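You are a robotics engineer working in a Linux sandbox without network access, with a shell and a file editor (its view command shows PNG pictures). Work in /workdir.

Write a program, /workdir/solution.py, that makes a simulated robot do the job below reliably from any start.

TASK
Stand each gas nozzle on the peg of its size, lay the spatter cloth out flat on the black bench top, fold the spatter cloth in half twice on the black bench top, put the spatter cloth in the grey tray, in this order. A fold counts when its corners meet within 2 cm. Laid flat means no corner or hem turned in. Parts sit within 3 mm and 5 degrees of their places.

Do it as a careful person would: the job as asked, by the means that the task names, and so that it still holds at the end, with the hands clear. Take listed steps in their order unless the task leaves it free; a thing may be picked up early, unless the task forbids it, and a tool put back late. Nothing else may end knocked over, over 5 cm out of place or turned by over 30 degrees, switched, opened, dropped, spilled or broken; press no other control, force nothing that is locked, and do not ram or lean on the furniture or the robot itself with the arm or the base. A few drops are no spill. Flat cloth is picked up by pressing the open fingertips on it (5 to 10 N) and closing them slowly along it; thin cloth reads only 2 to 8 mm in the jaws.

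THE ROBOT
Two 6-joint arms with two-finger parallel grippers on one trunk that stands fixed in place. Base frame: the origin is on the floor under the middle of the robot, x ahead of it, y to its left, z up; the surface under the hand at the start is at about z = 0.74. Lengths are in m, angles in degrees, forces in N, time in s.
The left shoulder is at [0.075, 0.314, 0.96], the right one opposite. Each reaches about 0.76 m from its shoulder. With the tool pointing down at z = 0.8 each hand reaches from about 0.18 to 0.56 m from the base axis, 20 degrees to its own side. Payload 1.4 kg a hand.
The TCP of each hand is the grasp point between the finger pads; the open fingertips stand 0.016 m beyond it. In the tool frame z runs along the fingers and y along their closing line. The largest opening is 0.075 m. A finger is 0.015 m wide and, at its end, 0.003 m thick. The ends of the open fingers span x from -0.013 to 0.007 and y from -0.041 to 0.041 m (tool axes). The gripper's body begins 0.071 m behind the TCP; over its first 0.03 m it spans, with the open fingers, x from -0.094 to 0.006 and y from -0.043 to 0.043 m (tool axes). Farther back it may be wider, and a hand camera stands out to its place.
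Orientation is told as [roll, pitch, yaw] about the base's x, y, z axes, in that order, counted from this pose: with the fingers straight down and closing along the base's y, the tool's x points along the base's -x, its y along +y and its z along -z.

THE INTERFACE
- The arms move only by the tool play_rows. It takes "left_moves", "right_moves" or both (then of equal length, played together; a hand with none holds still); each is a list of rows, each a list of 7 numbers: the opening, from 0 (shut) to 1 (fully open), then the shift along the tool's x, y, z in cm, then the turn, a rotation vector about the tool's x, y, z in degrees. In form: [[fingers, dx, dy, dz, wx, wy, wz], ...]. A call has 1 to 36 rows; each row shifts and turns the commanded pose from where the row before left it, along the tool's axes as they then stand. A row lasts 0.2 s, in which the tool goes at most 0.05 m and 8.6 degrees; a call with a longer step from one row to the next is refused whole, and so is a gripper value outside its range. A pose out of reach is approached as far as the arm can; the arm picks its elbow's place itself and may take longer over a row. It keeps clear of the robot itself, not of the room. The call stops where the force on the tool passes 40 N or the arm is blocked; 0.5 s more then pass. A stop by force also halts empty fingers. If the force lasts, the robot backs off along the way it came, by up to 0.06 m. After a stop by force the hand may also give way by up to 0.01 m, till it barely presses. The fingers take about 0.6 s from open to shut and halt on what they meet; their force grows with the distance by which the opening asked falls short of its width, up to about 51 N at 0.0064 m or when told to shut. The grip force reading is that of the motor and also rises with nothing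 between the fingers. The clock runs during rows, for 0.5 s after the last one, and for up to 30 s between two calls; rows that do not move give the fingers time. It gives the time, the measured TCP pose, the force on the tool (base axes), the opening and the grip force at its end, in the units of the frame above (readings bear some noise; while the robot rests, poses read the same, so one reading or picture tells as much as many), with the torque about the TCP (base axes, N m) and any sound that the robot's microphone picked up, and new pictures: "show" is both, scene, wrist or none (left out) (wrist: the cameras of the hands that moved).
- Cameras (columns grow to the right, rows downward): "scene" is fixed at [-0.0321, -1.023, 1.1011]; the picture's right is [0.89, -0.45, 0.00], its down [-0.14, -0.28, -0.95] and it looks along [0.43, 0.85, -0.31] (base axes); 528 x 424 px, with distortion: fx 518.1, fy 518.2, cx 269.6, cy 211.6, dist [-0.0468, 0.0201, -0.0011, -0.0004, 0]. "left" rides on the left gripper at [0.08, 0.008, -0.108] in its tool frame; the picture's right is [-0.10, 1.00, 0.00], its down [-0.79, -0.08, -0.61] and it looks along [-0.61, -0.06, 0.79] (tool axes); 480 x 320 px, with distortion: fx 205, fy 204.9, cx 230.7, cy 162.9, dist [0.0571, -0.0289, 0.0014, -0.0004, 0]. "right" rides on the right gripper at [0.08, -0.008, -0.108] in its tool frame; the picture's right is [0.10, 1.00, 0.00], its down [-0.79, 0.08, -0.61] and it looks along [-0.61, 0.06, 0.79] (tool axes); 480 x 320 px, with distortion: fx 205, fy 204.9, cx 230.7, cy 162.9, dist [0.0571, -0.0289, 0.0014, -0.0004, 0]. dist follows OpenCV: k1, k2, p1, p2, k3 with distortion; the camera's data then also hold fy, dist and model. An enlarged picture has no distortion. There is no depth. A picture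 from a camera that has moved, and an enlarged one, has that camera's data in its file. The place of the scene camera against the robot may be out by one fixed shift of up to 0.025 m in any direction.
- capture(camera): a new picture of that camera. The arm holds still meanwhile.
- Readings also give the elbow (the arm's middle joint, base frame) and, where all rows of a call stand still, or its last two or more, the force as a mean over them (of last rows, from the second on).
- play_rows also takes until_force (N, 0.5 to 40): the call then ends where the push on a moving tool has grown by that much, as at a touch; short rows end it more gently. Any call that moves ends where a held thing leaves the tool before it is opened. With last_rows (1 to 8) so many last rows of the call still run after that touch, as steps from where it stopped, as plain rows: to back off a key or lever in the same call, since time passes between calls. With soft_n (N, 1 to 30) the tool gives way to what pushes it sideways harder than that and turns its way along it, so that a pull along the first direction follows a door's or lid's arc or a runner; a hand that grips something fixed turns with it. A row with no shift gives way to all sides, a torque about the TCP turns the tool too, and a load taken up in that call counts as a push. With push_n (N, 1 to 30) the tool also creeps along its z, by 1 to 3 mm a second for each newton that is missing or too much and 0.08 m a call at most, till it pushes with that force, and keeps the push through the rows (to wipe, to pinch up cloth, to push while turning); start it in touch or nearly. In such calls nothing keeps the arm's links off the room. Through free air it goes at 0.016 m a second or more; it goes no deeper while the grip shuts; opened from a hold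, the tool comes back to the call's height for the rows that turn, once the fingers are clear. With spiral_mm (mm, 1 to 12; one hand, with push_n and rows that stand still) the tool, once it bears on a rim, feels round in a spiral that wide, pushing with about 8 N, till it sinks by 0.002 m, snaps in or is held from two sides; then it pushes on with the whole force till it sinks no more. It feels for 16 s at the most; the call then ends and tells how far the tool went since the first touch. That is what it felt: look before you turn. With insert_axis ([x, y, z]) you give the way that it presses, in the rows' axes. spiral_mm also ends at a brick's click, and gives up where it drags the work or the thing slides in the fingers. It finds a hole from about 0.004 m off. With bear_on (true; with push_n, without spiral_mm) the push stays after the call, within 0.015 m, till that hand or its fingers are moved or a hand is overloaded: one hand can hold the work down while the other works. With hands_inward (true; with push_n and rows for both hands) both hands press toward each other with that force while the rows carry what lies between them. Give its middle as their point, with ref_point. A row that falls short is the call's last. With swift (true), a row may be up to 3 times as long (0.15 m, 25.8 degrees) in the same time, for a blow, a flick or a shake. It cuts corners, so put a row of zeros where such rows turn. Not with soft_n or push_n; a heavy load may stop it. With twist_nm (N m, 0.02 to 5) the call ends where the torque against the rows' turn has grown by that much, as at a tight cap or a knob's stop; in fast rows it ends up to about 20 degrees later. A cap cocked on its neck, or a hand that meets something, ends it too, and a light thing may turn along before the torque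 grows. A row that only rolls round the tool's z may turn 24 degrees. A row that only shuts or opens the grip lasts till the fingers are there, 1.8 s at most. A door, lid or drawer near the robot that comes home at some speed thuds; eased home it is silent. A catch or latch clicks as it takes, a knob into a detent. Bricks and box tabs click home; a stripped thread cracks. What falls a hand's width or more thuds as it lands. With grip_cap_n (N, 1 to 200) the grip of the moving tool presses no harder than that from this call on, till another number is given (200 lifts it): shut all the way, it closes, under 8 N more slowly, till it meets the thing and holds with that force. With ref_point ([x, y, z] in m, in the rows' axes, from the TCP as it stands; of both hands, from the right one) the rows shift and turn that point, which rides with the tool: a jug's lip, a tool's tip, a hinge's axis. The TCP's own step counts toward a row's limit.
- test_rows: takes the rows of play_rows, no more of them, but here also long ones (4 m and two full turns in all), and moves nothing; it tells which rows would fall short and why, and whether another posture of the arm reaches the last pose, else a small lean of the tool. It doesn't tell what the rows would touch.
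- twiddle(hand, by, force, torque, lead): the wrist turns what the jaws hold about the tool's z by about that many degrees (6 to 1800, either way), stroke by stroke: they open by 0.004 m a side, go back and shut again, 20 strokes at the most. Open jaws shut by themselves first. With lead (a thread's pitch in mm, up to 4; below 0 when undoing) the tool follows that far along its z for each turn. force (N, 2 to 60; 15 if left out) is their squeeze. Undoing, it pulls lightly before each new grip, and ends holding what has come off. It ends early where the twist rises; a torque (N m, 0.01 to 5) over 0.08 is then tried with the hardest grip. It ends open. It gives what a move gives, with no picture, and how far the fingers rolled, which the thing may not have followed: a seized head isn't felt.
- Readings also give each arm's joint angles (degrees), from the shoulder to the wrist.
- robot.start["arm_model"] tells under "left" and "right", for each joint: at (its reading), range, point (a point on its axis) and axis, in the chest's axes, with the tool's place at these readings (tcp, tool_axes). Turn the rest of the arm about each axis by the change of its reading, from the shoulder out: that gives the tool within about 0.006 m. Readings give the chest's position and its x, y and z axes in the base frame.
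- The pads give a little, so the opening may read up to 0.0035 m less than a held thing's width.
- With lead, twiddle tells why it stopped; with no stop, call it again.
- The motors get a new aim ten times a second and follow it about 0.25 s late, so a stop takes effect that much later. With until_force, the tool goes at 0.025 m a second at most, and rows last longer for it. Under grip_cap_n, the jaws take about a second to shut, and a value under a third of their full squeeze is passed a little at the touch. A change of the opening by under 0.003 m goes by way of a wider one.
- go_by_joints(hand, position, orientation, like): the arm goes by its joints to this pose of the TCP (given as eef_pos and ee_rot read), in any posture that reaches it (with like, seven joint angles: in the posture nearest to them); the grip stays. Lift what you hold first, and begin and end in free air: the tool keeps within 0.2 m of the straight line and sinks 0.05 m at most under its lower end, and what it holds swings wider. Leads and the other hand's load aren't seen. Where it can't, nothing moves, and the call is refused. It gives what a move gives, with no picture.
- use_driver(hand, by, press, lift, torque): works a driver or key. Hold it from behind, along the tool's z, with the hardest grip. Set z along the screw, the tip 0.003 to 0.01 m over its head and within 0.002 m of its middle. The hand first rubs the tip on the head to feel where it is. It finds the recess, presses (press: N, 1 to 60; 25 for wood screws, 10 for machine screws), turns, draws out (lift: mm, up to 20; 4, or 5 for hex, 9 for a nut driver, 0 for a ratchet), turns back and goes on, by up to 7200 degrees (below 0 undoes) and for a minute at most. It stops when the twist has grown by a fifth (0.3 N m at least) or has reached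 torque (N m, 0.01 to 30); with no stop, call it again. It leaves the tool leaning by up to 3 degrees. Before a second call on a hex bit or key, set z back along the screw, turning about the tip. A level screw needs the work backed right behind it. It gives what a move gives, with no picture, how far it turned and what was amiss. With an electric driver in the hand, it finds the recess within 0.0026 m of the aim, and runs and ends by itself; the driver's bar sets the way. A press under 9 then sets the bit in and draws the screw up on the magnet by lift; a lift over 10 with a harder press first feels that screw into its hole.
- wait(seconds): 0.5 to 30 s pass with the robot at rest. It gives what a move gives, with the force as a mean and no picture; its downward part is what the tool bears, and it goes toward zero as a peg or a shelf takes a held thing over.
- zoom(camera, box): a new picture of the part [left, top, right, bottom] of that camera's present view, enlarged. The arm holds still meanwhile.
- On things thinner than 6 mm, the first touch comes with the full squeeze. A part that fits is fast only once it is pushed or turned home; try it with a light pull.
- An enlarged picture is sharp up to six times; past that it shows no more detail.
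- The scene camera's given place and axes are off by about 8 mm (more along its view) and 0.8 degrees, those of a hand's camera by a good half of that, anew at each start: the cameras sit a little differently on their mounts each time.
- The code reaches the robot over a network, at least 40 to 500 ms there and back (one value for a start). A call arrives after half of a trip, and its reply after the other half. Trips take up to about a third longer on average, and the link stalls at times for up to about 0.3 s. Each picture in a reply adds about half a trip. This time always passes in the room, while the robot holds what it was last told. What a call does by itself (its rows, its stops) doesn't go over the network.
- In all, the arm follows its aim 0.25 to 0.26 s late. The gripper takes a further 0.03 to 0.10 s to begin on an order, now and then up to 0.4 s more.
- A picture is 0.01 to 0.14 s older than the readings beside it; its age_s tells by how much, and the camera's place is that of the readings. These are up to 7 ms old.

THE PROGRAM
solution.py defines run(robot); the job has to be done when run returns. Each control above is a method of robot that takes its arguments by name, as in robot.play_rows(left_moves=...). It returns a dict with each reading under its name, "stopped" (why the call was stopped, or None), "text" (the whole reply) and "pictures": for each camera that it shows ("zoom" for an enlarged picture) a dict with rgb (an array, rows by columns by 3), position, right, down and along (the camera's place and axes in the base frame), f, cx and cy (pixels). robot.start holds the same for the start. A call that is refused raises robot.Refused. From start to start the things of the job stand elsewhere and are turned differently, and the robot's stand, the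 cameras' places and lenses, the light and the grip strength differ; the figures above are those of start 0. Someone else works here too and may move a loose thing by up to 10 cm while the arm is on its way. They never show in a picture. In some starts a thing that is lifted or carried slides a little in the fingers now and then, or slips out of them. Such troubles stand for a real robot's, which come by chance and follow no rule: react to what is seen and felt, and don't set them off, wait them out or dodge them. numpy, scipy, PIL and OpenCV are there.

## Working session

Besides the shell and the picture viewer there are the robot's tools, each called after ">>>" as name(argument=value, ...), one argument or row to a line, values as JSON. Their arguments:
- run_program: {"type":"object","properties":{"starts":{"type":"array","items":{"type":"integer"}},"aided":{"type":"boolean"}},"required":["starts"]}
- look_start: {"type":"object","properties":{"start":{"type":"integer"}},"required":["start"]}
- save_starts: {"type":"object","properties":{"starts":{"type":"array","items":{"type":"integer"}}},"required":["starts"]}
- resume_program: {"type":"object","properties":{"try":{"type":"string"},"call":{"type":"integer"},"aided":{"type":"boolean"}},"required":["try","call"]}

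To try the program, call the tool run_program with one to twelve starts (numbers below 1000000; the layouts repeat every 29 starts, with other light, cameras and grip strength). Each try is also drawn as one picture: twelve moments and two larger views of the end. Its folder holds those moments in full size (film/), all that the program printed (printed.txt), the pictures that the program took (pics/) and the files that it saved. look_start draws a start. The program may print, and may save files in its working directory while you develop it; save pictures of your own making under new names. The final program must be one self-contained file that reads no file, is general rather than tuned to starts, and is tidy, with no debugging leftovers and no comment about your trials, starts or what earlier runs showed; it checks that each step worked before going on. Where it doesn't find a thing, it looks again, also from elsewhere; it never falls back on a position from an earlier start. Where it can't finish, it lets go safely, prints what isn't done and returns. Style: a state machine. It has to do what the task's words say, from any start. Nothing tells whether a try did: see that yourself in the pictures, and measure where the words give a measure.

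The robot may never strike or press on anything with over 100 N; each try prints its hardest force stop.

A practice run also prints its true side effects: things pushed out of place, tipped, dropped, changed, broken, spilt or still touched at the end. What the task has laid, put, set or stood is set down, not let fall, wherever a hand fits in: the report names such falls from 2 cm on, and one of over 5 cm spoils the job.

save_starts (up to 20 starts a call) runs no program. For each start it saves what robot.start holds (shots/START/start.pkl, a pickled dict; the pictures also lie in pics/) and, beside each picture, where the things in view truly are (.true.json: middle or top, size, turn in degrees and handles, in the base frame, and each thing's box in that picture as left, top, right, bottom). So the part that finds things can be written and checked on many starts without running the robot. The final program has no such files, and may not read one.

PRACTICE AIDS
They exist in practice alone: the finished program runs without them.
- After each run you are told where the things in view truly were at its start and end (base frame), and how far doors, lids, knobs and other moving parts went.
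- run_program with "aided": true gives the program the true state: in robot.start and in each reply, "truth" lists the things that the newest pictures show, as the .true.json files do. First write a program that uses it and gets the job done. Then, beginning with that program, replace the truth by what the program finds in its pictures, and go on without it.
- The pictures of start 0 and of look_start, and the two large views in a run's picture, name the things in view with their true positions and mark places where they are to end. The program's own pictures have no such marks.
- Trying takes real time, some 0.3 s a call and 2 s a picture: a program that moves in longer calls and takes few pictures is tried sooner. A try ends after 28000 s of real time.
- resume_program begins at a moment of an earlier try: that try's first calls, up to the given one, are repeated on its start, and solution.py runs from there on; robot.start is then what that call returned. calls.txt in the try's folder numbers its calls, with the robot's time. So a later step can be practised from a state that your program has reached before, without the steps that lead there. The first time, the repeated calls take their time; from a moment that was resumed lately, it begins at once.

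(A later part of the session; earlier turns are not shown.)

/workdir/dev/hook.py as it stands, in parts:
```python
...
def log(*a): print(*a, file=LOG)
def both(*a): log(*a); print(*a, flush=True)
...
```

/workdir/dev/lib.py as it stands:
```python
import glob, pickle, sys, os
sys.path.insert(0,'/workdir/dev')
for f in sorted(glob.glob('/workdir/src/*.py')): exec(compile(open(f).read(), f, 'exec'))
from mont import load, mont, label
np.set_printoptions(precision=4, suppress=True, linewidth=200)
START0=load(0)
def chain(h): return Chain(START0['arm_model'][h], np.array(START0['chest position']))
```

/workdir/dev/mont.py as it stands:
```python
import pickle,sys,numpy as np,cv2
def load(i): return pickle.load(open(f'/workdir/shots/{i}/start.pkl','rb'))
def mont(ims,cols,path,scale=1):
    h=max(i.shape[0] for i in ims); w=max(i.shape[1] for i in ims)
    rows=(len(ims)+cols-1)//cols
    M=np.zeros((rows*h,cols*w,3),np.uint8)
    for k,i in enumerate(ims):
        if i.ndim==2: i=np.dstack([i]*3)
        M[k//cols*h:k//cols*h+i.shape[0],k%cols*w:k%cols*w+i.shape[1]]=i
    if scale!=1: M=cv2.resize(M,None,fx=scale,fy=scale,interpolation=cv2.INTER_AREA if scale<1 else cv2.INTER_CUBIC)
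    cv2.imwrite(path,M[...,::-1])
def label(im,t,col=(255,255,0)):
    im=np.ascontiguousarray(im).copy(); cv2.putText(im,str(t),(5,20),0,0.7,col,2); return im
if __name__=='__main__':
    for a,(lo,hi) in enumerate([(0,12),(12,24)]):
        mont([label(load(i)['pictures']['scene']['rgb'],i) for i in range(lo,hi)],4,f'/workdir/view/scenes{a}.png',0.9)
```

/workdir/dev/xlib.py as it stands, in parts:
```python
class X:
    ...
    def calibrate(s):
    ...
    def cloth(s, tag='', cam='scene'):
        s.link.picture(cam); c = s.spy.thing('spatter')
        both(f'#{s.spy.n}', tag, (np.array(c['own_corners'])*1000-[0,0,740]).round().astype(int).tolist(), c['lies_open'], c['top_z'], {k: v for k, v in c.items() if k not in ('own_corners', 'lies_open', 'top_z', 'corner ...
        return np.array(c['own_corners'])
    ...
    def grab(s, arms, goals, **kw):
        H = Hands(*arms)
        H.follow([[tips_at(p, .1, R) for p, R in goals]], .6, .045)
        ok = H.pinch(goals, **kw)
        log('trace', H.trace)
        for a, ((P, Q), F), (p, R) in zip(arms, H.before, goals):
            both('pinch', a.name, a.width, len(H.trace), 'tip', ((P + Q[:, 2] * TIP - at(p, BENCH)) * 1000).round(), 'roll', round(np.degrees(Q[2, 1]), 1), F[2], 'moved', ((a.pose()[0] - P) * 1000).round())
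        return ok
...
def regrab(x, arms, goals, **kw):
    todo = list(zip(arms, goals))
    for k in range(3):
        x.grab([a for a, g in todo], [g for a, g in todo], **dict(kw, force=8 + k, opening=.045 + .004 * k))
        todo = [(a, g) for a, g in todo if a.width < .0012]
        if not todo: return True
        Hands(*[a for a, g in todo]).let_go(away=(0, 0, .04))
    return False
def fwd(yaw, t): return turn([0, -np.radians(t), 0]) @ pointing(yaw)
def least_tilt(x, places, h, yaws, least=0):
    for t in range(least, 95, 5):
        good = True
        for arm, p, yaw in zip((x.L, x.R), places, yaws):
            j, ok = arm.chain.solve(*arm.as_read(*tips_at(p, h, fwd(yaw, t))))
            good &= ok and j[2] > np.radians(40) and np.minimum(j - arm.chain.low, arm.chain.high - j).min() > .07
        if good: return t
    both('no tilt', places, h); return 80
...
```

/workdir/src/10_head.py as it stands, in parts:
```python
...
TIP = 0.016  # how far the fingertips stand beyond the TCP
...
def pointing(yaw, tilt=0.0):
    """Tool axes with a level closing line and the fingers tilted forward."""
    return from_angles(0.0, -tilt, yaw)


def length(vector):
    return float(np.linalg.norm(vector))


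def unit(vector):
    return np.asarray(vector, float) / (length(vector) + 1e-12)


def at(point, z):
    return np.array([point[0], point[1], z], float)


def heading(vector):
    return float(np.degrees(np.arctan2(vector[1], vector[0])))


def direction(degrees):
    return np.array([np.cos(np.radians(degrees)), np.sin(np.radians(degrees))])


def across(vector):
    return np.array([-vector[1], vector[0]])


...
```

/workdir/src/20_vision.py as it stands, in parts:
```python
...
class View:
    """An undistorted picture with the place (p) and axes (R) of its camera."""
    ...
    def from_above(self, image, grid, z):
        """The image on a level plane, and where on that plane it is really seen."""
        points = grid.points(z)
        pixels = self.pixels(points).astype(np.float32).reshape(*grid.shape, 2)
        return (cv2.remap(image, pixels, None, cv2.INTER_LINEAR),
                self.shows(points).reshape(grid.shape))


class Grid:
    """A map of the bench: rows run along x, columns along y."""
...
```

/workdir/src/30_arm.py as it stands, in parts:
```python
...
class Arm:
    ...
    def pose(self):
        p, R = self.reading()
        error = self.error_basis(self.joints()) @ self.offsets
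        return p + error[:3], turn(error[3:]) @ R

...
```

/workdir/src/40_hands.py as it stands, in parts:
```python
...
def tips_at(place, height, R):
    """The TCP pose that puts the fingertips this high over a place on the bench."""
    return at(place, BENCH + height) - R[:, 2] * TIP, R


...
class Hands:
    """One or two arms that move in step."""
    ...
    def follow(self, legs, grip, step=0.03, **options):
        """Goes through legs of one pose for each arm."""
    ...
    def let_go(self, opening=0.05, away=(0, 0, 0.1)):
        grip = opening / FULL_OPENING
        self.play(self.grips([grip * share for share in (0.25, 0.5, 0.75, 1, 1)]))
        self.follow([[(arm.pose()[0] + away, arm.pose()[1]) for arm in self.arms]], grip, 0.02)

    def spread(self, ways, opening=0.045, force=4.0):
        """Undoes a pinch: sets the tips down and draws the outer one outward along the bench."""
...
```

```bash
cd /workdir; cat src/50_survey.py dev/hook.py dev/xlib.py dev/x12.py dev/x.sh
```

```text
# ---------------------------------------------------------------- the survey

class Survey:
    """Finds the peg strip and learns from it how the hands lie against their readings."""

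    FIRST_LOOKS = [(0.33, 0.22, 75), (0.33, 0.40, -75), (0.33, 0.05, 75), (0.40, 0.30, 0),
                   (0.25, 0.45, 0), (0.30, -0.05, 0)]
    # along and across the strip, the camera's distance, the hand's yaw
    LEFT_LOOKS = [(0.0, 0.06, 0.3, 70), (-0.03, 0.08, 0.27, -75), (0.05, 0.0, 0.24, -10),
                  (-0.08, -0.02, 0.22, -40)]
    # the hand's place against the strip's near end, its height and its yaw
    RIGHT_LOOKS = [(0.08, -0.2, 0.93, 75), (0.02, -0.13, 0.86, 20), (0.12, -0.1, 0.88, 45),
                   (0.04, -0.17, 0.92, -30)]

    def __init__(self, left, right):
        self.left, self.right = left, right
        self.calibration, self.views = None, []

    @property
    def strip(self):
        return self.calibration.strip

    def make(self):
        self.right.park()
        self.views = [self.find_strip()]
        for x, y, distance, yaw in self.LEFT_LOOKS:
            self.take(self.left.look_at(self.strip.point(x, y), distance, yaw))
        self.left.park()
        for x, y, z, yaw in self.RIGHT_LOOKS:
            p = at(self.strip.point(-PLATE[0] / 2) + [x, y, 0], z)
            self.take(self.right.look_from(p, yaw))
        return self.refine()

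    def find_strip(self):
        for x, y, yaw in self.FIRST_LOOKS:
            view = self.left.look_from([x, y, 0.97], yaw)
            rough = spot_strip(view)
            if rough is None:
                continue
            ways = [Strip(*rough.pose[:2], rough.pose[2] + half) for half in (0, np.pi)]
            fit, strip = max(((way.search(view, (0.012, 0.04)), way) for way in ways),
                             key=lambda pair: pair[0].hits)
            if fit.share > 0.5 and fit.hits > 60:
                self.calibration = Calibration([self.left, self.right], strip)
                self.calibration.add(view, fit)
                return view
        raise Trouble('the peg strip is not to be seen')

    def take(self, view):
        if view is not None:
            self.views.append(view)
            self.learn(view, (0.008, 0.04))

    def learn(self, view, sigma):
        fit = self.strip.search(view.arm.placed(view), sigma)
        if fit.share > 0.5 and fit.hits > 40:
            self.calibration.add(view, fit)
            return True
        return False

    def refine(self):
        """Goes through all views again with the cameras' mounts measured."""
        arms = [self.left, self.right]
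        for arm in arms:
            arm.find_fingers([view for view in self.views if view.arm is arm])
        self.calibration = Calibration(arms, self.strip)
        found = [self.strip.search(view.arm.placed(view), (0.006, 0.02)) for view in self.views]
        good = [(view, fit) for view, fit in zip(self.views, found)
                if fit.share > 0.5 and fit.hits > 40]
        self.calibration.add_all(good)
        return all(sum(view.arm is arm for view, _ in good) >= 2 for arm in arms)


# ================================================================ dev hook
import pickle, time, sys, traceback, os
np.set_printoptions(precision=4, suppress=True, linewidth=200)
LOG = open('log.txt', 'w', buffering=1)
T0 = time.time()
MODEL = None
def log(*a): print(*a, file=LOG)
def both(*a): log(*a); print(*a, flush=True)
class Spy:
    def __init__(s, robot):
        s.robot, s.Refused = robot, robot.Refused
        s.start = dict(robot.start); s.n = 0; s.pics = []; s.last = s.start
        s.truth = {}; s.note(s.start)
        if 'arm_model' not in s.start:
            s.start['arm_model'] = MODEL
    def note(s, r):
        for t in r.get('truth') or []:
            s.truth[t['name'] + (' floor' if t['name'] == 'grey tray' and 'top' in t else '')] = t
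    def thing(s, n):
        for k, t in s.truth.items():
            if k.startswith(n): return t
    def __getattr__(s, name):
        f = getattr(s.robot, name)
        def call(**kw):
            r = f(**kw); s.n += 1; s.note(r)
            if 'time_s' in r: s.last = r
            opt = {k: (len(v) if k.endswith('moves') else v) for k, v in kw.items()}
            txt = ''
            if name in ('play_rows', 'wait', 'go_by_joints'):
                for h in ('left', 'right'):
                    if h + '_moves' in kw or name == 'wait' or kw.get('hand') == h:
                        txt += f" | {h[0]} {r[h+'_eef_pos']} {r[h+'_ee_rot']} F{r[h+'_ft_force']} w{r[h+'_gripper_width']} {r[h+'_finger_force']}"
                x = {k: v for k, v in r.items() if not k.startswith(('left_', 'right_', 'chest', 'time_s', 'text', 'truth', 'pictures')) and v and 'joints allow' not in k}
                if x: txt += f' {x}'
            log(f"#{s.n} t={s.last.get('time_s')} {name} {opt}{txt}")
            for cam, p in (r.get('pictures') or {}).items():
                s.pics.append(dict(p, n=s.n, cam=kw.get('camera', cam), box=kw.get('box'), truth=r.get('truth'),
                                   state={k: v for k, v in s.last.items() if k not in ('pictures', 'text', 'arm_model', 'truth')}))
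            return r
        return call
    def save(s):
        pickle.dump(s.pics, open('log.pkl', 'wb'))
def draw_strip(view, strip, name):
    im = cv2.resize(view.rgb, None, fx=2, fy=2, interpolation=cv2.INTER_CUBIC)
    for body in [PLATE_BODY] + PEG_HEADS:
        pts, _ = outline(view, body, view.R.T @ strip.R, view.R.T @ (strip.p - view.p), 4)
        if len(pts):
            for u in view.pixels(pts @ strip.R.T + strip.p): cv2.circle(im, tuple(int(a) for a in np.clip(u * 2 + .5, -9, 9999)), 1, (255, 0, 255), -1)
    im[cv2.resize(view.hidden, None, fx=2, fy=2) > 0] //= 2
    cv2.imwrite(name, im[..., ::-1])

class X:
    """cloth experiments on the true state"""
    def __init__(s, robot):
        s.spy = Spy(robot); s.link = Link(s.spy)
        s.L, s.R = Arm(s.link, 'left'), Arm(s.link, 'right')
    def calibrate(s):
        import glob
        k = os.getcwd().split('start')[-1]; s.k = int(k)
        old = sorted(glob.glob(f'/workdir/runs/*_start{k}/cal.pkl'))
        if old:
            d = pickle.load(open(old[-1], 'rb'))
            s.L.offsets, s.L.shift, s.R.offsets, s.R.shift, pose = d; s.strip = Strip(*pose)
        else:
            v = Survey(s.L, s.R); v.make(); s.strip = v.strip
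            pickle.dump((s.L.offsets, s.L.shift, s.R.offsets, s.R.shift, s.strip.pose), open('cal.pkl', 'wb'))
    def cloth(s, tag='', cam='scene'):
        s.link.picture(cam); c = s.spy.thing('spatter')
        both(f'#{s.spy.n}', tag, (np.array(c['own_corners'])*1000-[0,0,740]).round().astype(int).tolist(), c['lies_open'], c['top_z'], {k: v for k, v in c.items() if k not in ('own_corners', 'lies_open', 'top_z', 'corners', 'name', 'centre', 'box')})
        return np.array(c['own_corners'])
    def lean(s, arm, p, yaw, z=(0.757,)):
        for lean in range(0, 60, 5):
            R = arm.leaning(p, pointing(yaw), lean)
            if all(arm.chain.reaches(at(p, h), R) for h in z): return R
        both('no reach', arm.name, p); return R
    def tilt(s, arm, p, yaw, z=(0.757, .82), least=0):
        for t in range(least, 80, 5):
            R = pointing(yaw, t)
            if all(arm.chain.reaches(*arm.as_read(at(p, h), R)) for h in z): return R
        both('no reach', arm.name, p); return R
    def pinch(s, arm, p, R, op=0.045, f=7, n=10):
        g = op / .075; tip = at(p, BENCH) - R[:, 2] * TIP
        arm.travel(tip + UP * .04, R, g, height=.83); arm.move(tip + UP * .012, R, step=.015, tries=2, within=.005)
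        ax = [float(a) for a in R.T @ -UP]
        arm.play([[g, 0, 0, 0, 0, 0, 0]] * 6, push_n=f, insert_axis=ax)
        q, Q = arm.pose()
        st = arm.play([[g * (1 - (i + 1) / n), 0, 0, 0, 0, 0, 0] for i in range(n)] + [[0] * 7] * 2, push_n=f, insert_axis=ax)
        if st: arm.play([[0] * 7] * 2)
        both('pinch', arm.name, arm.width, arm.value('finger_force'), 'tip', q + Q[:, 2] * TIP - at(p, BENCH), 'roll', round(np.degrees(Q[2, 1]), 1), 'moved', arm.pose()[0] - q, st and st[:60])
        return arm.width > .001
    def pinch2(s, goals, op=0.045, f=7, n=10):
        g = op / .075; arms = (s.L, s.R)
        tips = [(at(p, BENCH) - R[:, 2] * TIP, R) for p, R in goals]
        s.two([tuple((t + UP * .1, R, g) for t, R in tips), tuple((t + UP * .04, R, g) for t, R in tips)], step=.045)
        for _ in range(2): s.two([tuple((t + UP * .012, R, g) for t, R in tips)], step=.015)
        ax = [float(a) for a in goals[0][1].T @ -UP]
        s.link.play({a: [[g, 0, 0, 0, 0, 0, 0]] * 6 for a in arms}, push_n=f, insert_axis=ax)
        q = [a.pose() for a in arms]
        st = s.link.play({a: [[g * (1 - (i + 1) / n), 0, 0, 0, 0, 0, 0] for i in range(n)] + [[0] * 7] * 2 for a in arms}, push_n=f, insert_axis=ax)
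        if st: s.link.play({a: [[0] * 7] * 2 for a in arms})
        for a, (P, Q), (p, R) in zip(arms, q, goals):
            both('pinch', a.name, a.width, a.value('finger_force'), 'tip', P + Q[:, 2] * TIP - at(p, BENCH), 'roll', round(np.degrees(Q[2, 1]), 1), 'moved', a.pose()[0] - P, st and st[:60])
        return all(a.width > .001 for a in arms)
    def grab(s, arms, goals, **kw):
        H = Hands(*arms)
        H.follow([[tips_at(p, .1, R) for p, R in goals]], .6, .045)
        ok = H.pinch(goals, **kw)
        log('trace', H.trace)
        for a, ((P, Q), F), (p, R) in zip(arms, H.before, goals):
            both('pinch', a.name, a.width, len(H.trace), 'tip', ((P + Q[:, 2] * TIP - at(p, BENCH)) * 1000).round(), 'roll', round(np.degrees(Q[2, 1]), 1), F[2], 'moved', ((a.pose()[0] - P) * 1000).round())
        return ok
    def release(s, arms, op=.05):
        g = op / .075
        s.link.play({a: [[g * k / 4, 0, 0, 0, 0, 0, 0] for k in (1, 2, 3, 4, 4)] for a in arms})
        s.link.play({a: a.rows([(a.pose()[0] + UP * .1, a.pose()[1], g)], counts=[6]) for a in arms})
    def two(s, legs, step=.03, **kw):
        """legs: list of ((pL,RL,g),(pR,RR,g))"""
        rows = {s.L: [], s.R: []}
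        prev = [s.L.pose(), s.R.pose()]; counts = []
        for leg in legs:
            counts.append(int(max(max(1, np.ceil(length(a[0] - b[0]) / step), np.ceil(np.degrees(length(turn_vector(a[1].T @ b[1]))) / 7.5)) for a, b in zip(prev, leg)))); prev = leg
        return s.link.play({arm: arm.rows([leg[i] for leg in legs], counts=counts) for i, arm in enumerate((s.L, s.R))}, **kw)
def run(robot):
    x = X(robot)
    try: go(x)
    except Exception: both(traceback.format_exc())
    x.spy.save(); both('real', round(time.time() - T0))
def reach(x, arm, place, h, yaw, toward=None):
    for lean in range(0, 90, 5):
        R = arm.leaning(at(place, 0), pointing(yaw), lean) if toward is None else turn([0, -np.radians(lean), 0]) @ pointing(yaw)
        p = tips_at(place, h, R)[0]
        j, ok = arm.chain.solve(*arm.as_read(p, R))
        if ok and j[2] > np.radians(42) and np.minimum(j - arm.chain.low, arm.chain.high - j).min() > .07: return p, R
    both('no reach', place, h, yaw); return p, R
def regrab(x, arms, goals, **kw):
    todo = list(zip(arms, goals))
    for k in range(3):
        x.grab([a for a, g in todo], [g for a, g in todo], **dict(kw, force=8 + k, opening=.045 + .004 * k))
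        todo = [(a, g) for a, g in todo if a.width < .0012]
        if not todo: return True
        Hands(*[a for a, g in todo]).let_go(away=(0, 0, .04))
    return False
def fwd(yaw, t): return turn([0, -np.radians(t), 0]) @ pointing(yaw)
def least_tilt(x, places, h, yaws, least=0):
    for t in range(least, 95, 5):
        good = True
        for arm, p, yaw in zip((x.L, x.R), places, yaws):
            j, ok = arm.chain.solve(*arm.as_read(*tips_at(p, h, fwd(yaw, t))))
            good &= ok and j[2] > np.radians(40) and np.minimum(j - arm.chain.low, arm.chain.high - j).min() > .07
        if good: return t
    both('no tilt', places, h); return 80
def pairs(x, y0, wl, wr, yaws, legs):
    out = []
    for xx, hh, *t in legs:
        places = [[xx, y0 + wl], [xx, y0 - wr]]; t = least_tilt(x, places, hh, yaws, *t)
        out.append([tips_at(p, hh, fwd(yaw, t)) for p, yaw in zip(places, yaws)])
    return out
def pass1(x, h0):
    L, R = x.L, x.R; H = Hands(L, R)
    c = x.cloth('start')[:, :2]
    bx, by = x.spy.thing('black')['top'][:2]
    u = unit(c[3] - c[0]); v = across(u)
    p, yaw = c[0] + u * .030 + v * .010, heading(-v)
    RL = x.tilt(L, p, yaw)
    if not regrab(x, [L], [(p, RL)], top=.004): return
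    h = heading(c[3] - c[1]) + 38.5; ey = direction(h); ex = -across(ey)
    q = c[1] + ey * .32 + ex * .08
    L.play(L.rows([(at(p, .80), RL, 0), (*reach(x, L, q, .12, yaw / 2), 0)], .02))
    c = x.cloth('aside')[:, :2]
    p = c[1] + ey * .034 + ex * .014
    if not regrab(x, [R], [(p, x.tilt(R, p, h - 90))]): return
    R.move(R.pose()[0] + UP * .06, step=.015, tries=1)
    y0 = by + .017; xn = max(.21, bx - .32)
    P = lambda *legs: pairs(x, y0, .185, .175, (0, 0), legs)
    H.follow(P((xn + .12, .2), (xn + .22, .35), (xn + .37, .35)), 0); x.cloth('up')
    H.follow(P((xn + .37, h0), (xn + .23, h0 * .55), (xn + .12, .045), (xn + .07, .02)), 0, .02)
    H.let_go()
    return x.cloth('p1')[:, :2]
def pass2(x, c, h0, top, unp):
    L, R = x.L, x.R; H = Hands(L, R)
    bx, by = x.spy.thing('black')['top'][:2]
    ey = unit(c[0] - c[1]); ex = -across(ey); yaw = heading(ex)
    el, er = unit(c[3] - c[0]), unit(c[2] - c[1])
    pl, pr = c[0] - across(el) * .032 + el * .013, c[1] + across(er) * .032 + er * .013
    if not regrab(x, [L, R], [(pl, x.tilt(L, pl, heading(el))), (pr, x.tilt(R, pr, heading(er)))]): return
    y0 = by + .017; xn = max(.21, bx - .32); w = length(L.pose()[0] - R.pose()[0]) / 2 + .4 * (.44 - length(c[0] - c[1])) - .002
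    P = lambda *legs: pairs(x, y0, w, w, (0, 0), legs)
    if top:
        H.follow(P((xn + .1, .10), (xn + .17, .25), (xn + .26, .33), (xn + .37, .33)), 0); x.cloth('up')
        H.follow(P((xn + .37, h0), (xn + .22, h0 * .55), (xn + .09, .04), (xn + .013, .01)), 0, .02)
    else:
        H.follow(P((xn + .1, .08), (xn + .17, .16), (xn + .09, .06), (xn + .013, .01)), 0, .02)
    x.cloth('down'); both('w', round(w, 3))
    if unp: H.spread([np.array([0, 1.]), np.array([0, -1.])]); both([b[1] for b in H.before])
    else: H.let_go()
    L.park(); R.park()
    return x.cloth('p2')[:, :2]
def go(x):
    x.calibrate(); x.R.park()
    V = {1: (.22, 1, 1), 14: (.22, 1, 0), 3: (.18, 1, 1), 24: (.18, 1, 0), 5: (.22, 0, 1), 10: (.18, 0, 1), 16: (.2, 0, 0)}[x.k]
    c = pass1(x, V[0])
    if c is not None: pass2(x, c, *V)
#!/bin/bash
# x.sh experiment.py : builds solution.py from the lib + hook + experiment
cd /workdir; python - <<P > /tmp/model.py
import pickle; print('MODEL =',repr(pickle.load(open('shots/0/start.pkl','rb'))['arm_model']))
P
cat src/10*.py src/20*.py src/30*.py src/40*.py src/50*.py dev/hook.py /tmp/model.py dev/xlib.py $1 > solution.py; python -m py_compile solution.py
```

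```bash
cd /workdir; ls runs | tail -12; ls runs/025_start3 | head; tail -5 runs/025_start3/calls.txt; tail -3 runs/025_start5/calls.txt; tail -3 runs/025_start16/calls.txt; cat dev/crop.py dev/pk.py; python - <<P
import pickle
d=pickle.load(open('runs/025_start3/log.pkl','rb'))
for t in d[-1]['truth']:
    if t['name'].startswith(('spatter','grey','black')): print(t)
P
```

```text
024_start16
024_start21
024_start24
024_start3
024_start5
025_start1
025_start10
025_start14
025_start16
025_start24
025_start3
025_start5
calls.txt
film
film.png
log.pkl
log.txt
pics
printed.txt
solution.py
41 87.6 s play_rows
42 89.2 s play_rows
43 91.3 s play_rows
44 93.9 s play_rows
45 94.0 s capture
45 85.1 s play_rows
46 87.2 s play_rows
47 87.2 s capture
52 92.9 s play_rows
53 95.1 s play_rows
54 95.2 s capture
#!/usr/bin/env python3
# crop.py out cols run=idx ... : scene pictures rectified to a top view of the cloth area
exec(open('/workdir/dev/lib.py').read())
out,cols=sys.argv[1],int(sys.argv[2]); ims=[]
for a in sys.argv[3:]:
    run,sel=a.split('='); P=pickle.load(open(f'/workdir/runs/{run}/log.pkl','rb'))
    by=[t['top'][1] for p in P for t in (p['truth'] or []) if t['name'].startswith('black')][0]
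    S=[p for p in P if p['cam']=='scene']
    for i in sel.split(','):
        p=S[int(i)]; v=View(p); g=Grid([.15,by-.32],[.76,by+.34],.002)
        im,_=v.from_above(v.rgb,g,.742); im=im[::-1,::-1].copy()
        ims.append(label(im,f"{run.split('start')[-1]} #{p['n']}"))
mont(ims,cols,f'/workdir/view/{out}.png',1.0)
#!/usr/bin/env python3
# pk.py out cols scale run:idx,idx,... (indices into log.pkl pictures, negative ok; 'all' or a:b)
import sys,pickle,cv2,glob
sys.path.insert(0,'/workdir/dev')
from mont import mont,label
out,cols,sc=sys.argv[1],int(sys.argv[2]),float(sys.argv[3]); ims=[]
for a in sys.argv[4:]:
    run,sel=a.split('=')
    P=pickle.load(open(f'/workdir/runs/{run}/log.pkl','rb'))
    if ':' in sel: lo,hi=sel.split(':'); S=P[int(lo or 0):int(hi) if hi else None]
    elif sel[0]=='#': S=[p for p in P if p['n'] in map(int,sel[1:].split(','))]
    else: S=[P[int(i)] for i in sel.split(',')]
    for p in S:
        im=p['rgb']
        if im.shape[0]!=320: im=cv2.resize(im,(int(im.shape[1]*320/im.shape[0]),320),interpolation=cv2.INTER_AREA)
        ims.append(label(im.copy(),f"{run.split('start')[-1]} #{p['n']} {p['cam'][0]}"))
mont(ims,cols,f'/workdir/view/{out}.png',sc)
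{'name': 'spatter cloth', 'centre': [0.467, 0.079, 0.741], 'corners': [[0.291, -0.134, 0.742], [0.642, -0.14, 0.741], [0.632, 0.3, 0.741], [0.285, 0.289, 0.741]], 'top_z': 0.757, 'own_corners': [[0.285, 0.289, 0.741], [0.291, -0.134, 0.742], [0.642, -0.14, 0.741], [0.632, 0.3, 0.741]], 'lies_open': 1.0}
{'name': 'black bench top', 'top': [0.6, 0.07, 0.74], 'size': [1.18, 0.68], 'yaw': -90.0}
{'name': 'grey tray', 'top': [0.519, -0.32, 0.744], 'size': [0.254, 0.274], 'yaw': -85.0}
{'name': 'grey tray', 'centre': [0.519, -0.32, 0.757], 'size': [0.27, 0.29, 0.035], 'yaw': -85.0, 'tilt': 0, 'foot_top_z': [0.74, 0.775]}
```

```bash
cd /workdir; cat >> dev/xlib.py <<'E'
def variant(tag, options):
    os.makedirs(f'/workdir/dev/var/{tag}', exist_ok=True)
    for k in range(99):
        try: os.mkdir(f'/workdir/dev/var/{tag}/{k}'); break
        except FileExistsError: pass
    both('variant', k, options[k % len(options)]); return options[k % len(options)]
def mm(v): return (np.array(v) * 1000).round().astype(int).tolist()
def fold1(x, c, end, hend=.012, rel='plain', inset=.013, side=.032, t_end=0):
    L, R = x.L, x.R; H = Hands(L, R)
    far, near = unit(c[2] - c[3]), unit(c[1] - c[0]); el, er = unit(c[0] - c[3]), unit(c[1] - c[2])
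    pl, pr = c[3] + far * side + el * inset, c[2] - far * side + er * inset
    yaw = heading(across(far))
    t = least_tilt(x, [pl, pr], .002, (yaw, yaw))
    if not regrab(x, [L, R], [(pl, pointing(yaw, t)), (pr, pointing(yaw, t))]): return
    tips = [(a.pose()[0] + a.pose()[1][:, 2] * TIP)[:2] for a in (L, R)]
    w = length(tips[0] - tips[1]) / 2; mid0 = (pl + pr) / 2
    mid1 = (c[0] + c[1]) / 2 - unit(el + er) * end; yaw1 = heading(across(near))
    legs = []
    for s, h in ((.04, .035), (.13, .08), (.32, .125), (.52, .135), (.72, .11), (.9, .05), (1, hend)):
        m = mid0 + (mid1 - mid0) * s; y = yaw + (yaw1 - yaw) * s; a = across(direction(y))
        places = [m + a * w, m - a * w]
        tt = least_tilt(x, places, h, (y, y), least=int(t + (t_end - t) * s))
        legs.append([tips_at(p, h, pointing(y, tt)) for p in places])
    H.follow(legs, 0, .02)
    both('w', round(w, 3), 't', t, 'end err', [mm(a.pose()[0] - g[0]) for a, g in zip((L, R), legs[-1])])
    x.cloth('held')
    if rel == 'spread': H.spread([at(-near, 0), at(near, 0)])
    else: H.let_go()
    H.follow([[(a.pose()[0] + [0, .1 * a.side, .08], a.pose()[1]) for a in (L, R)]], 1, .045)
    c = x.cloth('f1')[:, :2]; both('gaps', mm(c[3] - c[0]), mm(c[2] - c[1]))
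    return c
E
cat > dev/x13.py <<'E'
def go(x):
    x.calibrate()
    V = variant('x13', [(0.0, .012, 'plain'), (0.0, .012, 'spread'), (.02, .03, 'plain')])
    c = x.cloth('start')[:, :2]
    fold1(x, c, *V)
E
sed -i "s/k = os.getcwd().split('start')\[-1\]; s.k = int(k)/import re; k = re.findall(r'start(\\\\d+)', os.getcwd())[-1]; s.k = int(k)/" dev/xlib.py; grep -n "import re" dev/xlib.py; dev/x.sh dev/x13.py
```

```text
9:        import re; k = re.findall(r'start(\d+)', os.getcwd())[-1]; s.k = int(k)
```

>>> resume_program(
  try="025_start5",
  call=47,
  aided=true,
)

```text
start 5: the program ran to its end; ended at 121 s after 20 calls; force stops 0; side effects: none; picture: runs/026_start5/film.png
truly, at the start (base frame, m): ten millimetre gas nozzle middle [0.416, 0.41, 0.756], turned 133.0 degrees; thirteen millimetre gas nozzle middle [0.365, 0.492, 0.758], turned -154.0 degrees; sixteen millimetre gas nozzle middle [0.306, 0.417, 0.759], turned -116.0 degrees; nineteen millimetre gas nozzle middle [0.567, 0.499, 0.761], turned -131.0 degrees; twenty-two millimetre gas nozzle middle [0.473, 0.343, 0.762], turned -62.0 degrees; twenty-five millimetre gas nozzle middle [0.604, 0.345, 0.763], turned -87.0 degrees; spatter cloth middle [0.462, -0.047, 0.745], its own corners [[0.424, -0.073, 0.744], [0.306, -0.252, 0.741], [0.343, -0.124, 0.742], [0.654, 0.153, 0.765]], 52% lying open; black bench top top [0.6, -0.03, 0.74], turned -90.0 degrees; grey tray top [0.469, -0.455, 0.744], turned -95.0 degrees; wide bush middle [0.445, 0.79, 0.757], turned -90.0 degrees; corner boss middle [0.5, 0.79, 0.757], turned -90.0 degrees
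truly, at the end (base frame, m): ten millimetre gas nozzle middle [0.416, 0.41, 0.756], turned 133.0 degrees; thirteen millimetre gas nozzle middle [0.365, 0.492, 0.758], turned -154.0 degrees; sixteen millimetre gas nozzle middle [0.306, 0.417, 0.759], turned -116.0 degrees; nineteen millimetre gas nozzle middle [0.567, 0.499, 0.761], turned -131.0 degrees; twenty-two millimetre gas nozzle middle [0.473, 0.343, 0.762], turned -62.0 degrees; twenty-five millimetre gas nozzle middle [0.604, 0.345, 0.763], turned -87.0 degrees; spatter cloth middle [0.322, -0.009, 0.744], its own corners [[0.257, 0.216, 0.741], [0.289, -0.223, 0.741], [0.301, -0.214, 0.746], [0.302, 0.181, 0.744]], 45% lying open; black bench top top [0.6, -0.03, 0.74], turned -90.0 degrees; grey tray top [0.469, -0.455, 0.744], turned -95.0 degrees; grey tray middle [0.469, -0.455, 0.757], turned -95.0 degrees
variant 0 (0.0, 0.012, 'plain')
#3 start [[274, 209, 1], [283, -230, 1], [635, -234, 1], [625, 204, 1]] 1.0 0.746 {}
pinch left 0.0027 5 tip [-2.  0. -0.] roll -1.7 8.4 moved [  6. -13.   2.]
pinch right 0.0027 5 tip [-4. -2. -3.] roll -0.1 8.5 moved [3. 7. 3.]
w 0.177 t 25 end err [[9, -1, 3], [5, -1, 0]]
#16 held [[257, 215, 1], [289, -223, 1], [304, -199, 4], [298, 170, 9]] 0.44 0.775 {}
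#20 f1 [[257, 216, 1], [289, -223, 1], [301, -214, 6], [302, 181, 4]] 0.45 0.762 {}
gaps [45, -35] [12, 9]
real 276
```

```bash
ls /workdir/runs | tail -2
```

```text
025_start5
026_start5
```

```bash
cd /workdir; cat runs/026_start5/log.txt | cut -c1-260; python dev/crop.py a 3 026_start5=0,1,2; python dev/pk.py b 2 1.3 026_start5=1,2
```

```text
#1 t=87.2 capture {'camera': 'left'}
#2 t=87.2 capture {'camera': 'right'}
variant 0 (0.0, 0.012, 'plain')
#3 t=87.2 capture {'camera': 'scene'}
#3 start [[274, 209, 1], [283, -230, 1], [635, -234, 1], [625, 204, 1]] 1.0 0.746 {}
#4 t=90.3 play_rows {'left_moves': 11, 'right_moves': 11} | l [0.6073, 0.1788, 0.8626] [1.4, -23.6, 0.6] F[2.5, -0.9, 0.1] w0.0448 0.0 | r [0.6209, -0.1947, 0.866] [0.7, -26.0, 0.6] F[-5.7, -0.4, -1.1] w0.0448 0.1
#5 t=91.4 play_rows {'left_moves': 3, 'right_moves': 3} | l [0.6082, 0.1799, 0.8012] [2.2, -24.1, 0.6] F[-1.8, -0.1, -0.1] w0.0448 0.1 | r [0.6215, -0.1952, 0.8071] [0.3, -25.7, 1.2] F[-3.4, -0.9, 0.7] w0.0448 0.0
#6 t=92.6 play_rows {'left_moves': 3, 'right_moves': 3} | l [0.6048, 0.1799, 0.771] [2.3, -23.4, 0.5] F[0.4, 1.0, 0.9] w0.0448 0.1 | r [0.622, -0.1955, 0.775] [0.0, -25.8, 1.5] F[-0.7, 0.8, 0.2] w0.0448 0.0
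#7 t=93.3 play_rows {'left_moves': 1, 'right_moves': 1} | l [0.6033, 0.1801, 0.7668] [2.5, -23.0, 0.4] F[-2.3, 0.3, 1.1] w0.0448 0.2 | r [0.6204, -0.1962, 0.771] [-0.4, -25.3, 1.6] F[-7.0, -2.3, 0.2] w0.0448 0.0
#8 t=96.3 play_rows {'left_moves': 12, 'right_moves': 12} | l [0.6026, 0.1792, 0.7558] [2.6, -22.5, 0.1] F[-1.4, 1.0, 8.2] w0.0445 0.1 | r [0.6178, -0.1962, 0.758] [-0.3, -24.9, 1.5] F[0.8, -0.4, 8.0] w0.0448 0.3
#9 t=97.4 play_rows {'left_moves': 3, 'right_moves': 3} | l [0.6027, 0.1795, 0.7557] [2.2, -22.4, 0.3] F[-2.0, 2.3, 8.7] w0.0445 0.0 | r [0.6177, -0.1962, 0.7579] [-0.3, -24.9, 1.5] F[0.6, -0.5, 9.5] w0.0448 0.1
#10 t=98.6 play_rows {'left_moves': 3, 'right_moves': 3} | l [0.6029, 0.1792, 0.7555] [1.8, -22.5, 0.4] F[-1.0, 1.2, 10.4] w0.0445 0.0 | r [0.6178, -0.1968, 0.7578] [-0.1, -24.9, 1.3] F[0.1, -0.4, 7.6] w0.0448 0.1
#11 t=99.7 play_rows {'left_moves': 3, 'right_moves': 3} | l [0.6038, 0.1795, 0.7558] [0.9, -22.4, 0.7] F[0.2, 0.2, 7.4] w0.0445 0.1 | r [0.6178, -0.1968, 0.7578] [-0.1, -24.9, 1.3] F[-0.5, 0.0, 7.9] w0.0448 0.1
#12 t=100.8 play_rows {'left_moves': 3, 'right_moves': 3} | l [0.6039, 0.1799, 0.7556] [0.5, -22.7, 0.9] F[1.3, -0.4, 8.4] w0.0445 0.1 | r [0.6178, -0.1967, 0.7578] [-0.1, -24.9, 1.3] F[1.9, -0.8, 8.5] w0.0448 0.1
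#13 t=109.6 play_rows {'left_moves': 12, 'right_moves': 12} | l [0.6055, 0.167, 0.7554] [-2.4, -23.1, 1.1] F[-1.0, -0.2, 6.7] w0.0027 17.0 | r [0.6181, -0.1903, 0.758] [1.2, -25.0, 1.0] F[2.0, 1.3, 9.2] w0.0027 15.2
#14 t=110.8 play_rows {'left_moves': 3, 'right_moves': 3} | l [0.6104, 0.1665, 0.7574] [-2.0, -24.3, 0.8] F[-3.1, 0.2, 0.3] w0.0027 17.1 | r [0.6202, -0.1894, 0.7609] [1.4, -25.4, 0.9] F[-1.8, 0.5, 0.3] w0.0027 15.7
trace [[(np.float64(0.3), -0.21, 8.2), (np.float64(-0.2), 0.09, 8.0)], [(np.float64(-0.1), -0.19, 8.7), (np.float64(-0.2), 0.11, 9.5)], [(np.float64(-0.5), -0.25, 10.4), (np.float64(-0.1), -0.0, 7.6)], [(np.float64(-1.3), -0.14, 7.4), (np.float64(-0.1), -0.02,
pinch left 0.0027 5 tip [-2.  0. -0.] roll -1.7 8.4 moved [  6. -13.   2.]
pinch right 0.0027 5 tip [-4. -2. -3.] roll -0.1 8.5 moved [3. 7. 3.]
#15 t=116.4 play_rows {'left_moves': 25, 'right_moves': 25} | l [0.2843, 0.1714, 0.7721] [2.4, -0.3, 1.5] F[0.2, -1.4, 1.2] w0.0027 17.1 | r [0.2941, -0.1817, 0.7686] [-0.1, -1.3, 0.8] F[0.7, 0.7, 0.1] w0.0027 15.6
w 0.177 t 25 end err [[9, -1, 3], [5, -1, 0]]
#16 t=116.4 capture {'camera': 'scene'}
#16 held [[257, 215, 1], [289, -223, 1], [304, -199, 4], [298, 170, 9]] 0.44 0.775 {}
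#17 t=118.4 play_rows {'left_moves': 5, 'right_moves': 5} | l [0.2797, 0.1748, 0.7706] [3.3, 0.3, 1.4] F[1.0, -0.8, 0.0] w0.0498 0.0 | r [0.2907, -0.1838, 0.7672] [-0.2, -0.8, 0.8] F[0.1, 0.2, 1.0] w0.0498 0.1
#18 t=120.0 play_rows {'left_moves': 5, 'right_moves': 5} | l [0.2758, 0.1765, 0.8658] [3.8, 1.3, 1.4] F[1.3, -1.1, -0.8] w0.0498 0.0 | r [0.2861, -0.1856, 0.862] [-0.7, 0.4, 0.9] F[0.8, -0.2, -1.2] w0.0498 0.0
#19 t=121.1 play_rows {'left_moves': 3, 'right_moves': 3} | l [0.2739, 0.2741, 0.945] [3.6, 1.7, 1.8] F[-0.1, -0.4, -0.8] w0.0749 0.0 | r [0.2858, -0.2871, 0.9413] [-1.3, 0.1, 0.9] F[-0.9, 0.6, -1.5] w0.0745 0.1
#20 t=121.1 capture {'camera': 'scene'}
#20 f1 [[257, 216, 1], [289, -223, 1], [301, -214, 6], [302, 181, 4]] 0.45 0.762 {}
gaps [45, -35] [12, 9]
real 276
```

View /workdir/view/b.png

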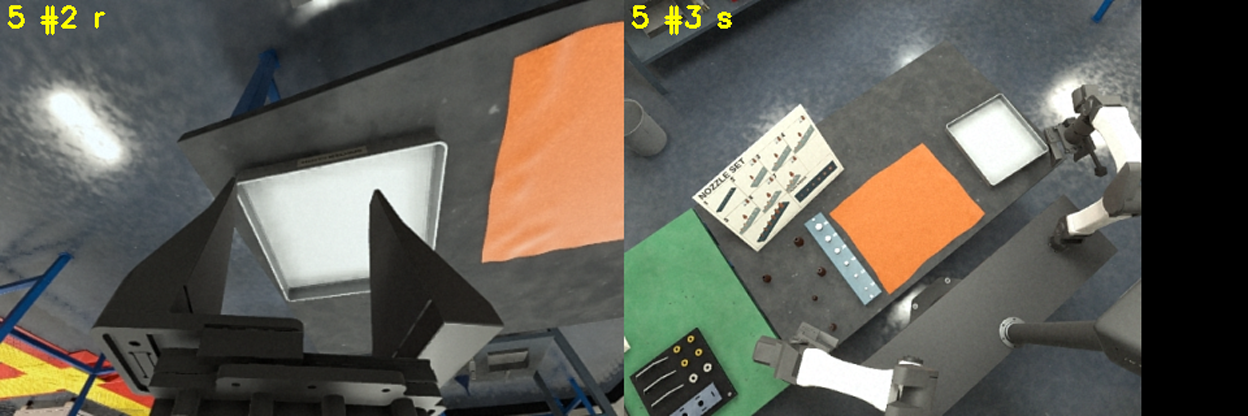

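```bash
cd /workdir; python - <<P
import cv2
im=cv2.imread('view/a.png'); cv2.imwrite('view/a.png',cv2.resize(im,None,fx=1.4,fy=1.4,interpolation=cv2.INTER_CUBIC))
P
```

```text
(no output)
```

View /workdir/view/a.png

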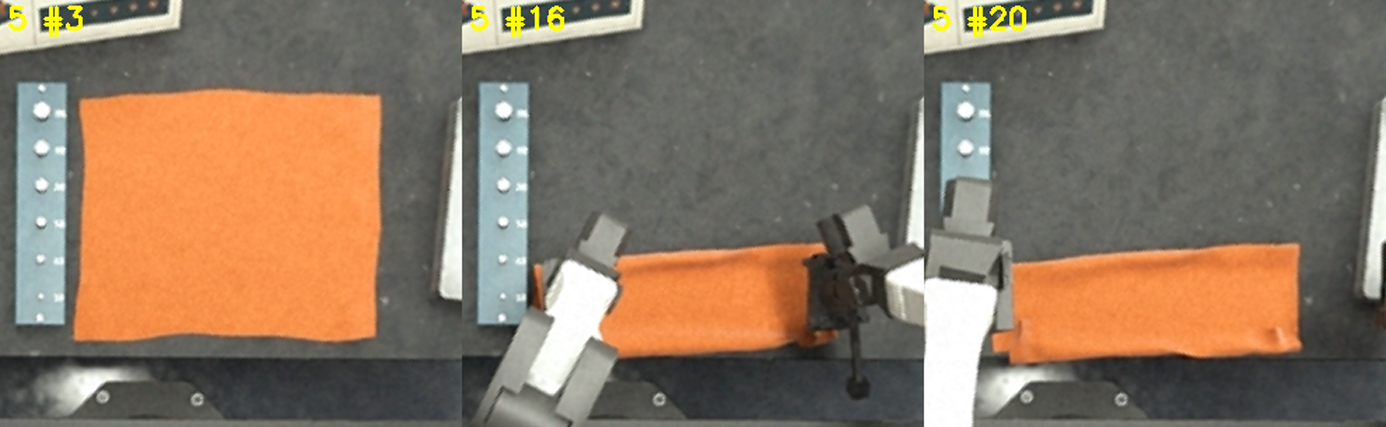

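```bash
cd /workdir; cat >> dev/xlib.py <<'E'
def grab2(x, arms, goals, op, **kw):
    todo = list(zip(arms, goals))
    for k in range(3):
        x.grab([a for a, g in todo], [g for a, g in todo], opening=op, force=8 + k, **kw)
        todo = [(a, g) for a, g in todo if a.width < .0009]
        if not todo: return True
        Hands(*[a for a, g in todo]).let_go(op, away=(0, 0, .04))
    return False
def foldA(x, c, op, outer, end, hend, side=.018, apex=.09):
    L, R = x.L, x.R; H = Hands(L, R)
    far, near = unit(c[2] - c[3]), unit(c[1] - c[0]); ex = across(near)
    pl, pr = c[0] + near * side + ex * (outer + op / 2), c[1] - near * side + ex * (outer + op / 2)
    yaw = heading(ex)
    if not grab2(x, [L, R], [(pl, pointing(yaw - 90)), (pr, pointing(yaw + 90))], op): return
    x.cloth('gripped')
    tips = [(a.pose()[0] + a.pose()[1][:, 2] * TIP)[:2] for a in (L, R)]
    w = length(tips[0] - tips[1]) / 2; mid0 = (tips[0] + tips[1]) / 2
    mid1 = (c[2] + c[3]) / 2 - ex * end; yaw1 = heading(across(far))
    legs = []
    for s, h in ((.04, .3 * apex), (.15, .65 * apex), (.33, .93 * apex), (.52, apex), (.72, .85 * apex), (.9, .3 * apex + .7 * hend), (1, hend)):
        m = mid0 + (mid1 - mid0) * s; y = yaw + (yaw1 - yaw) * s; a = across(direction(y))
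        places = [m + a * w, m - a * w]
        tt = least_tilt(x, places, h, (y - 90, y + 90))
        legs.append([tips_at(p, h, fwd(y + d, tt)) for p, d in zip(places, (-90, 90))])
    H.follow(legs, 0, .02)
    both('w', round(w, 3), 't', tt, 'end err', [mm(a.pose()[0] - g[0]) for a, g in zip((L, R), legs[-1])])
    x.cloth('held')
    H.let_go(.04)
    H.follow([[tips_at(a.pose()[0] + [-.15, .15 * a.side, 0], .2, pointing(-40 * a.side)) for a in (L, R)]], 1, .045)
    c = x.cloth('f1')[:, :2]; both('gaps', mm(c[0] - c[3]), mm(c[1] - c[2]))
    return c
E
cat > dev/x13.py <<'E'
def go(x):
    x.calibrate()
    V = variant('x13b', [(.04, .004, .055, .02), (.036, -.004, .045, .02)])
    c = x.cloth('start')[:, :2]
    foldA(x, c, *V)
E
dev/x.sh dev/x13.py
```

```text
(no output)
```

>>> resume_program(
  try="025_start5",
  call=47,
  aided=true,
)

```text
start 5: the program ran to its end; ended at 136 s after 30 calls; force stops 0; side effects: none; picture: runs/027_start5/film.png
truly, at the start (base frame, m): ten millimetre gas nozzle middle [0.416, 0.41, 0.756], turned 133.0 degrees; thirteen millimetre gas nozzle middle [0.365, 0.492, 0.758], turned -154.0 degrees; sixteen millimetre gas nozzle middle [0.306, 0.417, 0.759], turned -116.0 degrees; nineteen millimetre gas nozzle middle [0.567, 0.499, 0.761], turned -131.0 degrees; twenty-two millimetre gas nozzle middle [0.473, 0.343, 0.762], turned -62.0 degrees; twenty-five millimetre gas nozzle middle [0.604, 0.345, 0.763], turned -87.0 degrees; spatter cloth middle [0.462, -0.047, 0.745], its own corners [[0.424, -0.073, 0.744], [0.306, -0.252, 0.741], [0.343, -0.124, 0.742], [0.654, 0.153, 0.765]], 52% lying open; black bench top top [0.6, -0.03, 0.74], turned -90.0 degrees; grey tray top [0.469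, -0.455, 0.744], turned -95.0 degrees; wide bush middle [0.445, 0.79, 0.757], turned -90.0 degrees; corner boss middle [0.5, 0.79, 0.757], turned -90.0 degrees
truly, at the end (base frame, m): ten millimetre gas nozzle middle [0.416, 0.41, 0.756], turned 133.0 degrees; thirteen millimetre gas nozzle middle [0.365, 0.492, 0.758], turned -154.0 degrees; sixteen millimetre gas nozzle middle [0.306, 0.417, 0.759], turned -116.0 degrees; nineteen millimetre gas nozzle middle [0.567, 0.499, 0.761], turned -131.0 degrees; twenty-two millimetre gas nozzle middle [0.473, 0.343, 0.762], turned -62.0 degrees; twenty-five millimetre gas nozzle middle [0.604, 0.345, 0.763], turned -87.0 degrees; spatter cloth middle [0.539, -0.02, 0.743], its own corners [[0.549, 0.206, 0.747], [0.581, -0.223, 0.744], [0.617, -0.241, 0.741], [0.612, 0.197, 0.741]], 49% lying open; black bench top top [0.6, -0.03, 0.74], turned -90.0 degrees; grey tray top [0.469, -0.455, 0.744], turned -95.0 degrees; grey tray middle [0.469, -0.455, 0.757], turned -95.0 degrees; nozzle leaflet middle [0.792, 0.284, 0.873], turned -81.0 degrees
variant 0 (0.04, 0.004, 0.055, 0.02)
#3 start [[274, 209, 1], [283, -230, 1], [635, -234, 1], [625, 204, 1]] 1.0 0.746 {}
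pinch left 0.0023 5 tip [ 2. -6. -0.] roll -0.2 8.1 moved [3. 3. 5.]
pinch right 0.0 5 tip [-3. -1. -0.] roll -0.2 8.3 moved [ 4. -2.  6.]
pinch right 0.0023 1 tip [-1.  1. -0.] roll -0.0 9.2 moved [-1. -2.  1.]
#24 gripped [[302, 205, 5], [294, -224, 1], [610, -242, 1], [613, 197, 1]] 0.95 0.759 {}
w 0.201 t 5 end err [[0, -4, 12], [-2, 4, 2]]
#26 held [[568, 200, 32], [580, -222, 8], [618, -241, 1], [612, 197, 1]] 0.48 0.786 {}
#30 f1 [[549, 206, 7], [581, -223, 4], [617, -241, 1], [612, 197, 1]] 0.49 0.765 {}
gaps [-63, 9] [-36, 18]
real 118
```

>>> resume_program(
  try="025_start5",
  call=47,
  aided=true,
)

```text
start 5: the program ran to its end; ended at 119 s after 24 calls; force stops 0; side effects: none; picture: runs/028_start5/film.png
truly, at the start (base frame, m): ten millimetre gas nozzle middle [0.416, 0.41, 0.756], turned 133.0 degrees; thirteen millimetre gas nozzle middle [0.365, 0.492, 0.758], turned -154.0 degrees; sixteen millimetre gas nozzle middle [0.306, 0.417, 0.759], turned -116.0 degrees; nineteen millimetre gas nozzle middle [0.567, 0.499, 0.761], turned -131.0 degrees; twenty-two millimetre gas nozzle middle [0.473, 0.343, 0.762], turned -62.0 degrees; twenty-five millimetre gas nozzle middle [0.604, 0.345, 0.763], turned -87.0 degrees; spatter cloth middle [0.462, -0.047, 0.745], its own corners [[0.424, -0.073, 0.744], [0.306, -0.252, 0.741], [0.343, -0.124, 0.742], [0.654, 0.153, 0.765]], 52% lying open; black bench top top [0.6, -0.03, 0.74], turned -90.0 degrees; grey tray top [0.469, -0.455, 0.744], turned -95.0 degrees; wide bush middle [0.445, 0.79, 0.757], turned -90.0 degrees; corner boss middle [0.5, 0.79, 0.757], turned -90.0 degrees
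truly, at the end (base frame, m): ten millimetre gas nozzle middle [0.416, 0.41, 0.756], turned 133.0 degrees; thirteen millimetre gas nozzle middle [0.365, 0.492, 0.758], turned -154.0 degrees; sixteen millimetre gas nozzle middle [0.306, 0.417, 0.759], turned -116.0 degrees; nineteen millimetre gas nozzle middle [0.567, 0.499, 0.761], turned -131.0 degrees; twenty-two millimetre gas nozzle middle [0.473, 0.343, 0.762], turned -62.0 degrees; twenty-five millimetre gas nozzle middle [0.604, 0.345, 0.763], turned -87.0 degrees; spatter cloth middle [0.547, -0.035, 0.743], its own corners [[0.589, 0.201, 0.741], [0.648, -0.224, 0.76], [0.662, -0.244, 0.741], [0.609, 0.19, 0.741]], 54% lying open; black bench top top [0.6, -0.03, 0.74], turned -90.0 degrees; grey tray top [0.469, -0.455, 0.744], turned -95.0 degrees; grey tray middle [0.469, -0.455, 0.757], turned -95.0 degrees; nozzle leaflet middle [0.792, 0.284, 0.873], turned -81.0 degrees
variant 1 (0.036, -0.004, 0.045, 0.02)
#3 start [[274, 209, 1], [283, -230, 1], [635, -234, 1], [625, 204, 1]] 1.0 0.746 {}
pinch left 0.0015 7 tip [ 0. -2. -1.] roll 2.2 7.6 moved [10.  3. 10.]
pinch right 0.0019 7 tip [-2.  0.  0.] roll 0.1 9.5 moved [ 7. -1.  5.]
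#18 gripped [[296, 210, 11], [292, -212, 1], [626, -242, 1], [623, 197, 1]] 0.97 0.761 {}
w 0.203 t 10 end err [[-6, -4, 0], [0, 5, 12]]
#20 held [[573, 202, 21], [584, -210, 22], [662, -244, 1], [609, 190, 1]] 0.54 0.79 {}
#24 f1 [[589, 201, 1], [648, -224, 20], [662, -244, 1], [609, 190, 1]] 0.54 0.76 {}
gaps [-20, 11] [-14, 20]
real 113
```

```bash
ls /workdir/runs | tail -2
```

```text
027_start5
028_start5
```

```bash
cd /workdir; cat > dev/crop.py <<'E'
#!/usr/bin/env python3
# crop.py out cols run=idx ... : scene pictures rectified to a top view of the cloth area
exec(open('/workdir/dev/lib.py').read())
import os
out,cols=sys.argv[1],int(sys.argv[2]); ims=[]
for a in sys.argv[3:]:
    run,sel=a.split('='); P=pickle.load(open(f'/workdir/runs/{run}/log.pkl','rb'))
    by=[t['top'][1] for p in P for t in (p['truth'] or []) if t['name'].startswith('black')][0]
    S=[p for p in P if p['cam']=='scene']
    for i in sel.split(','):
        if int(i)>=len(S): continue
        p=S[int(i)]; v=View(p); g=Grid([.15,by-float(os.environ.get('Y',.32))],[.76,by+.34],float(os.environ.get('S',.002)))
        im,_=v.from_above(v.rgb,g,.742); im=im[::-1,::-1].copy()
        ims.append(label(im,f"{run.split('start')[-1]} #{p['n']}"))
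mont(ims,cols,f'/workdir/view/{out}.png',1.0)
E
S=.0016 python dev/crop.py a 3 027_start5=1,2,3 028_start5=1,2,3
```

```text
(no output)
```

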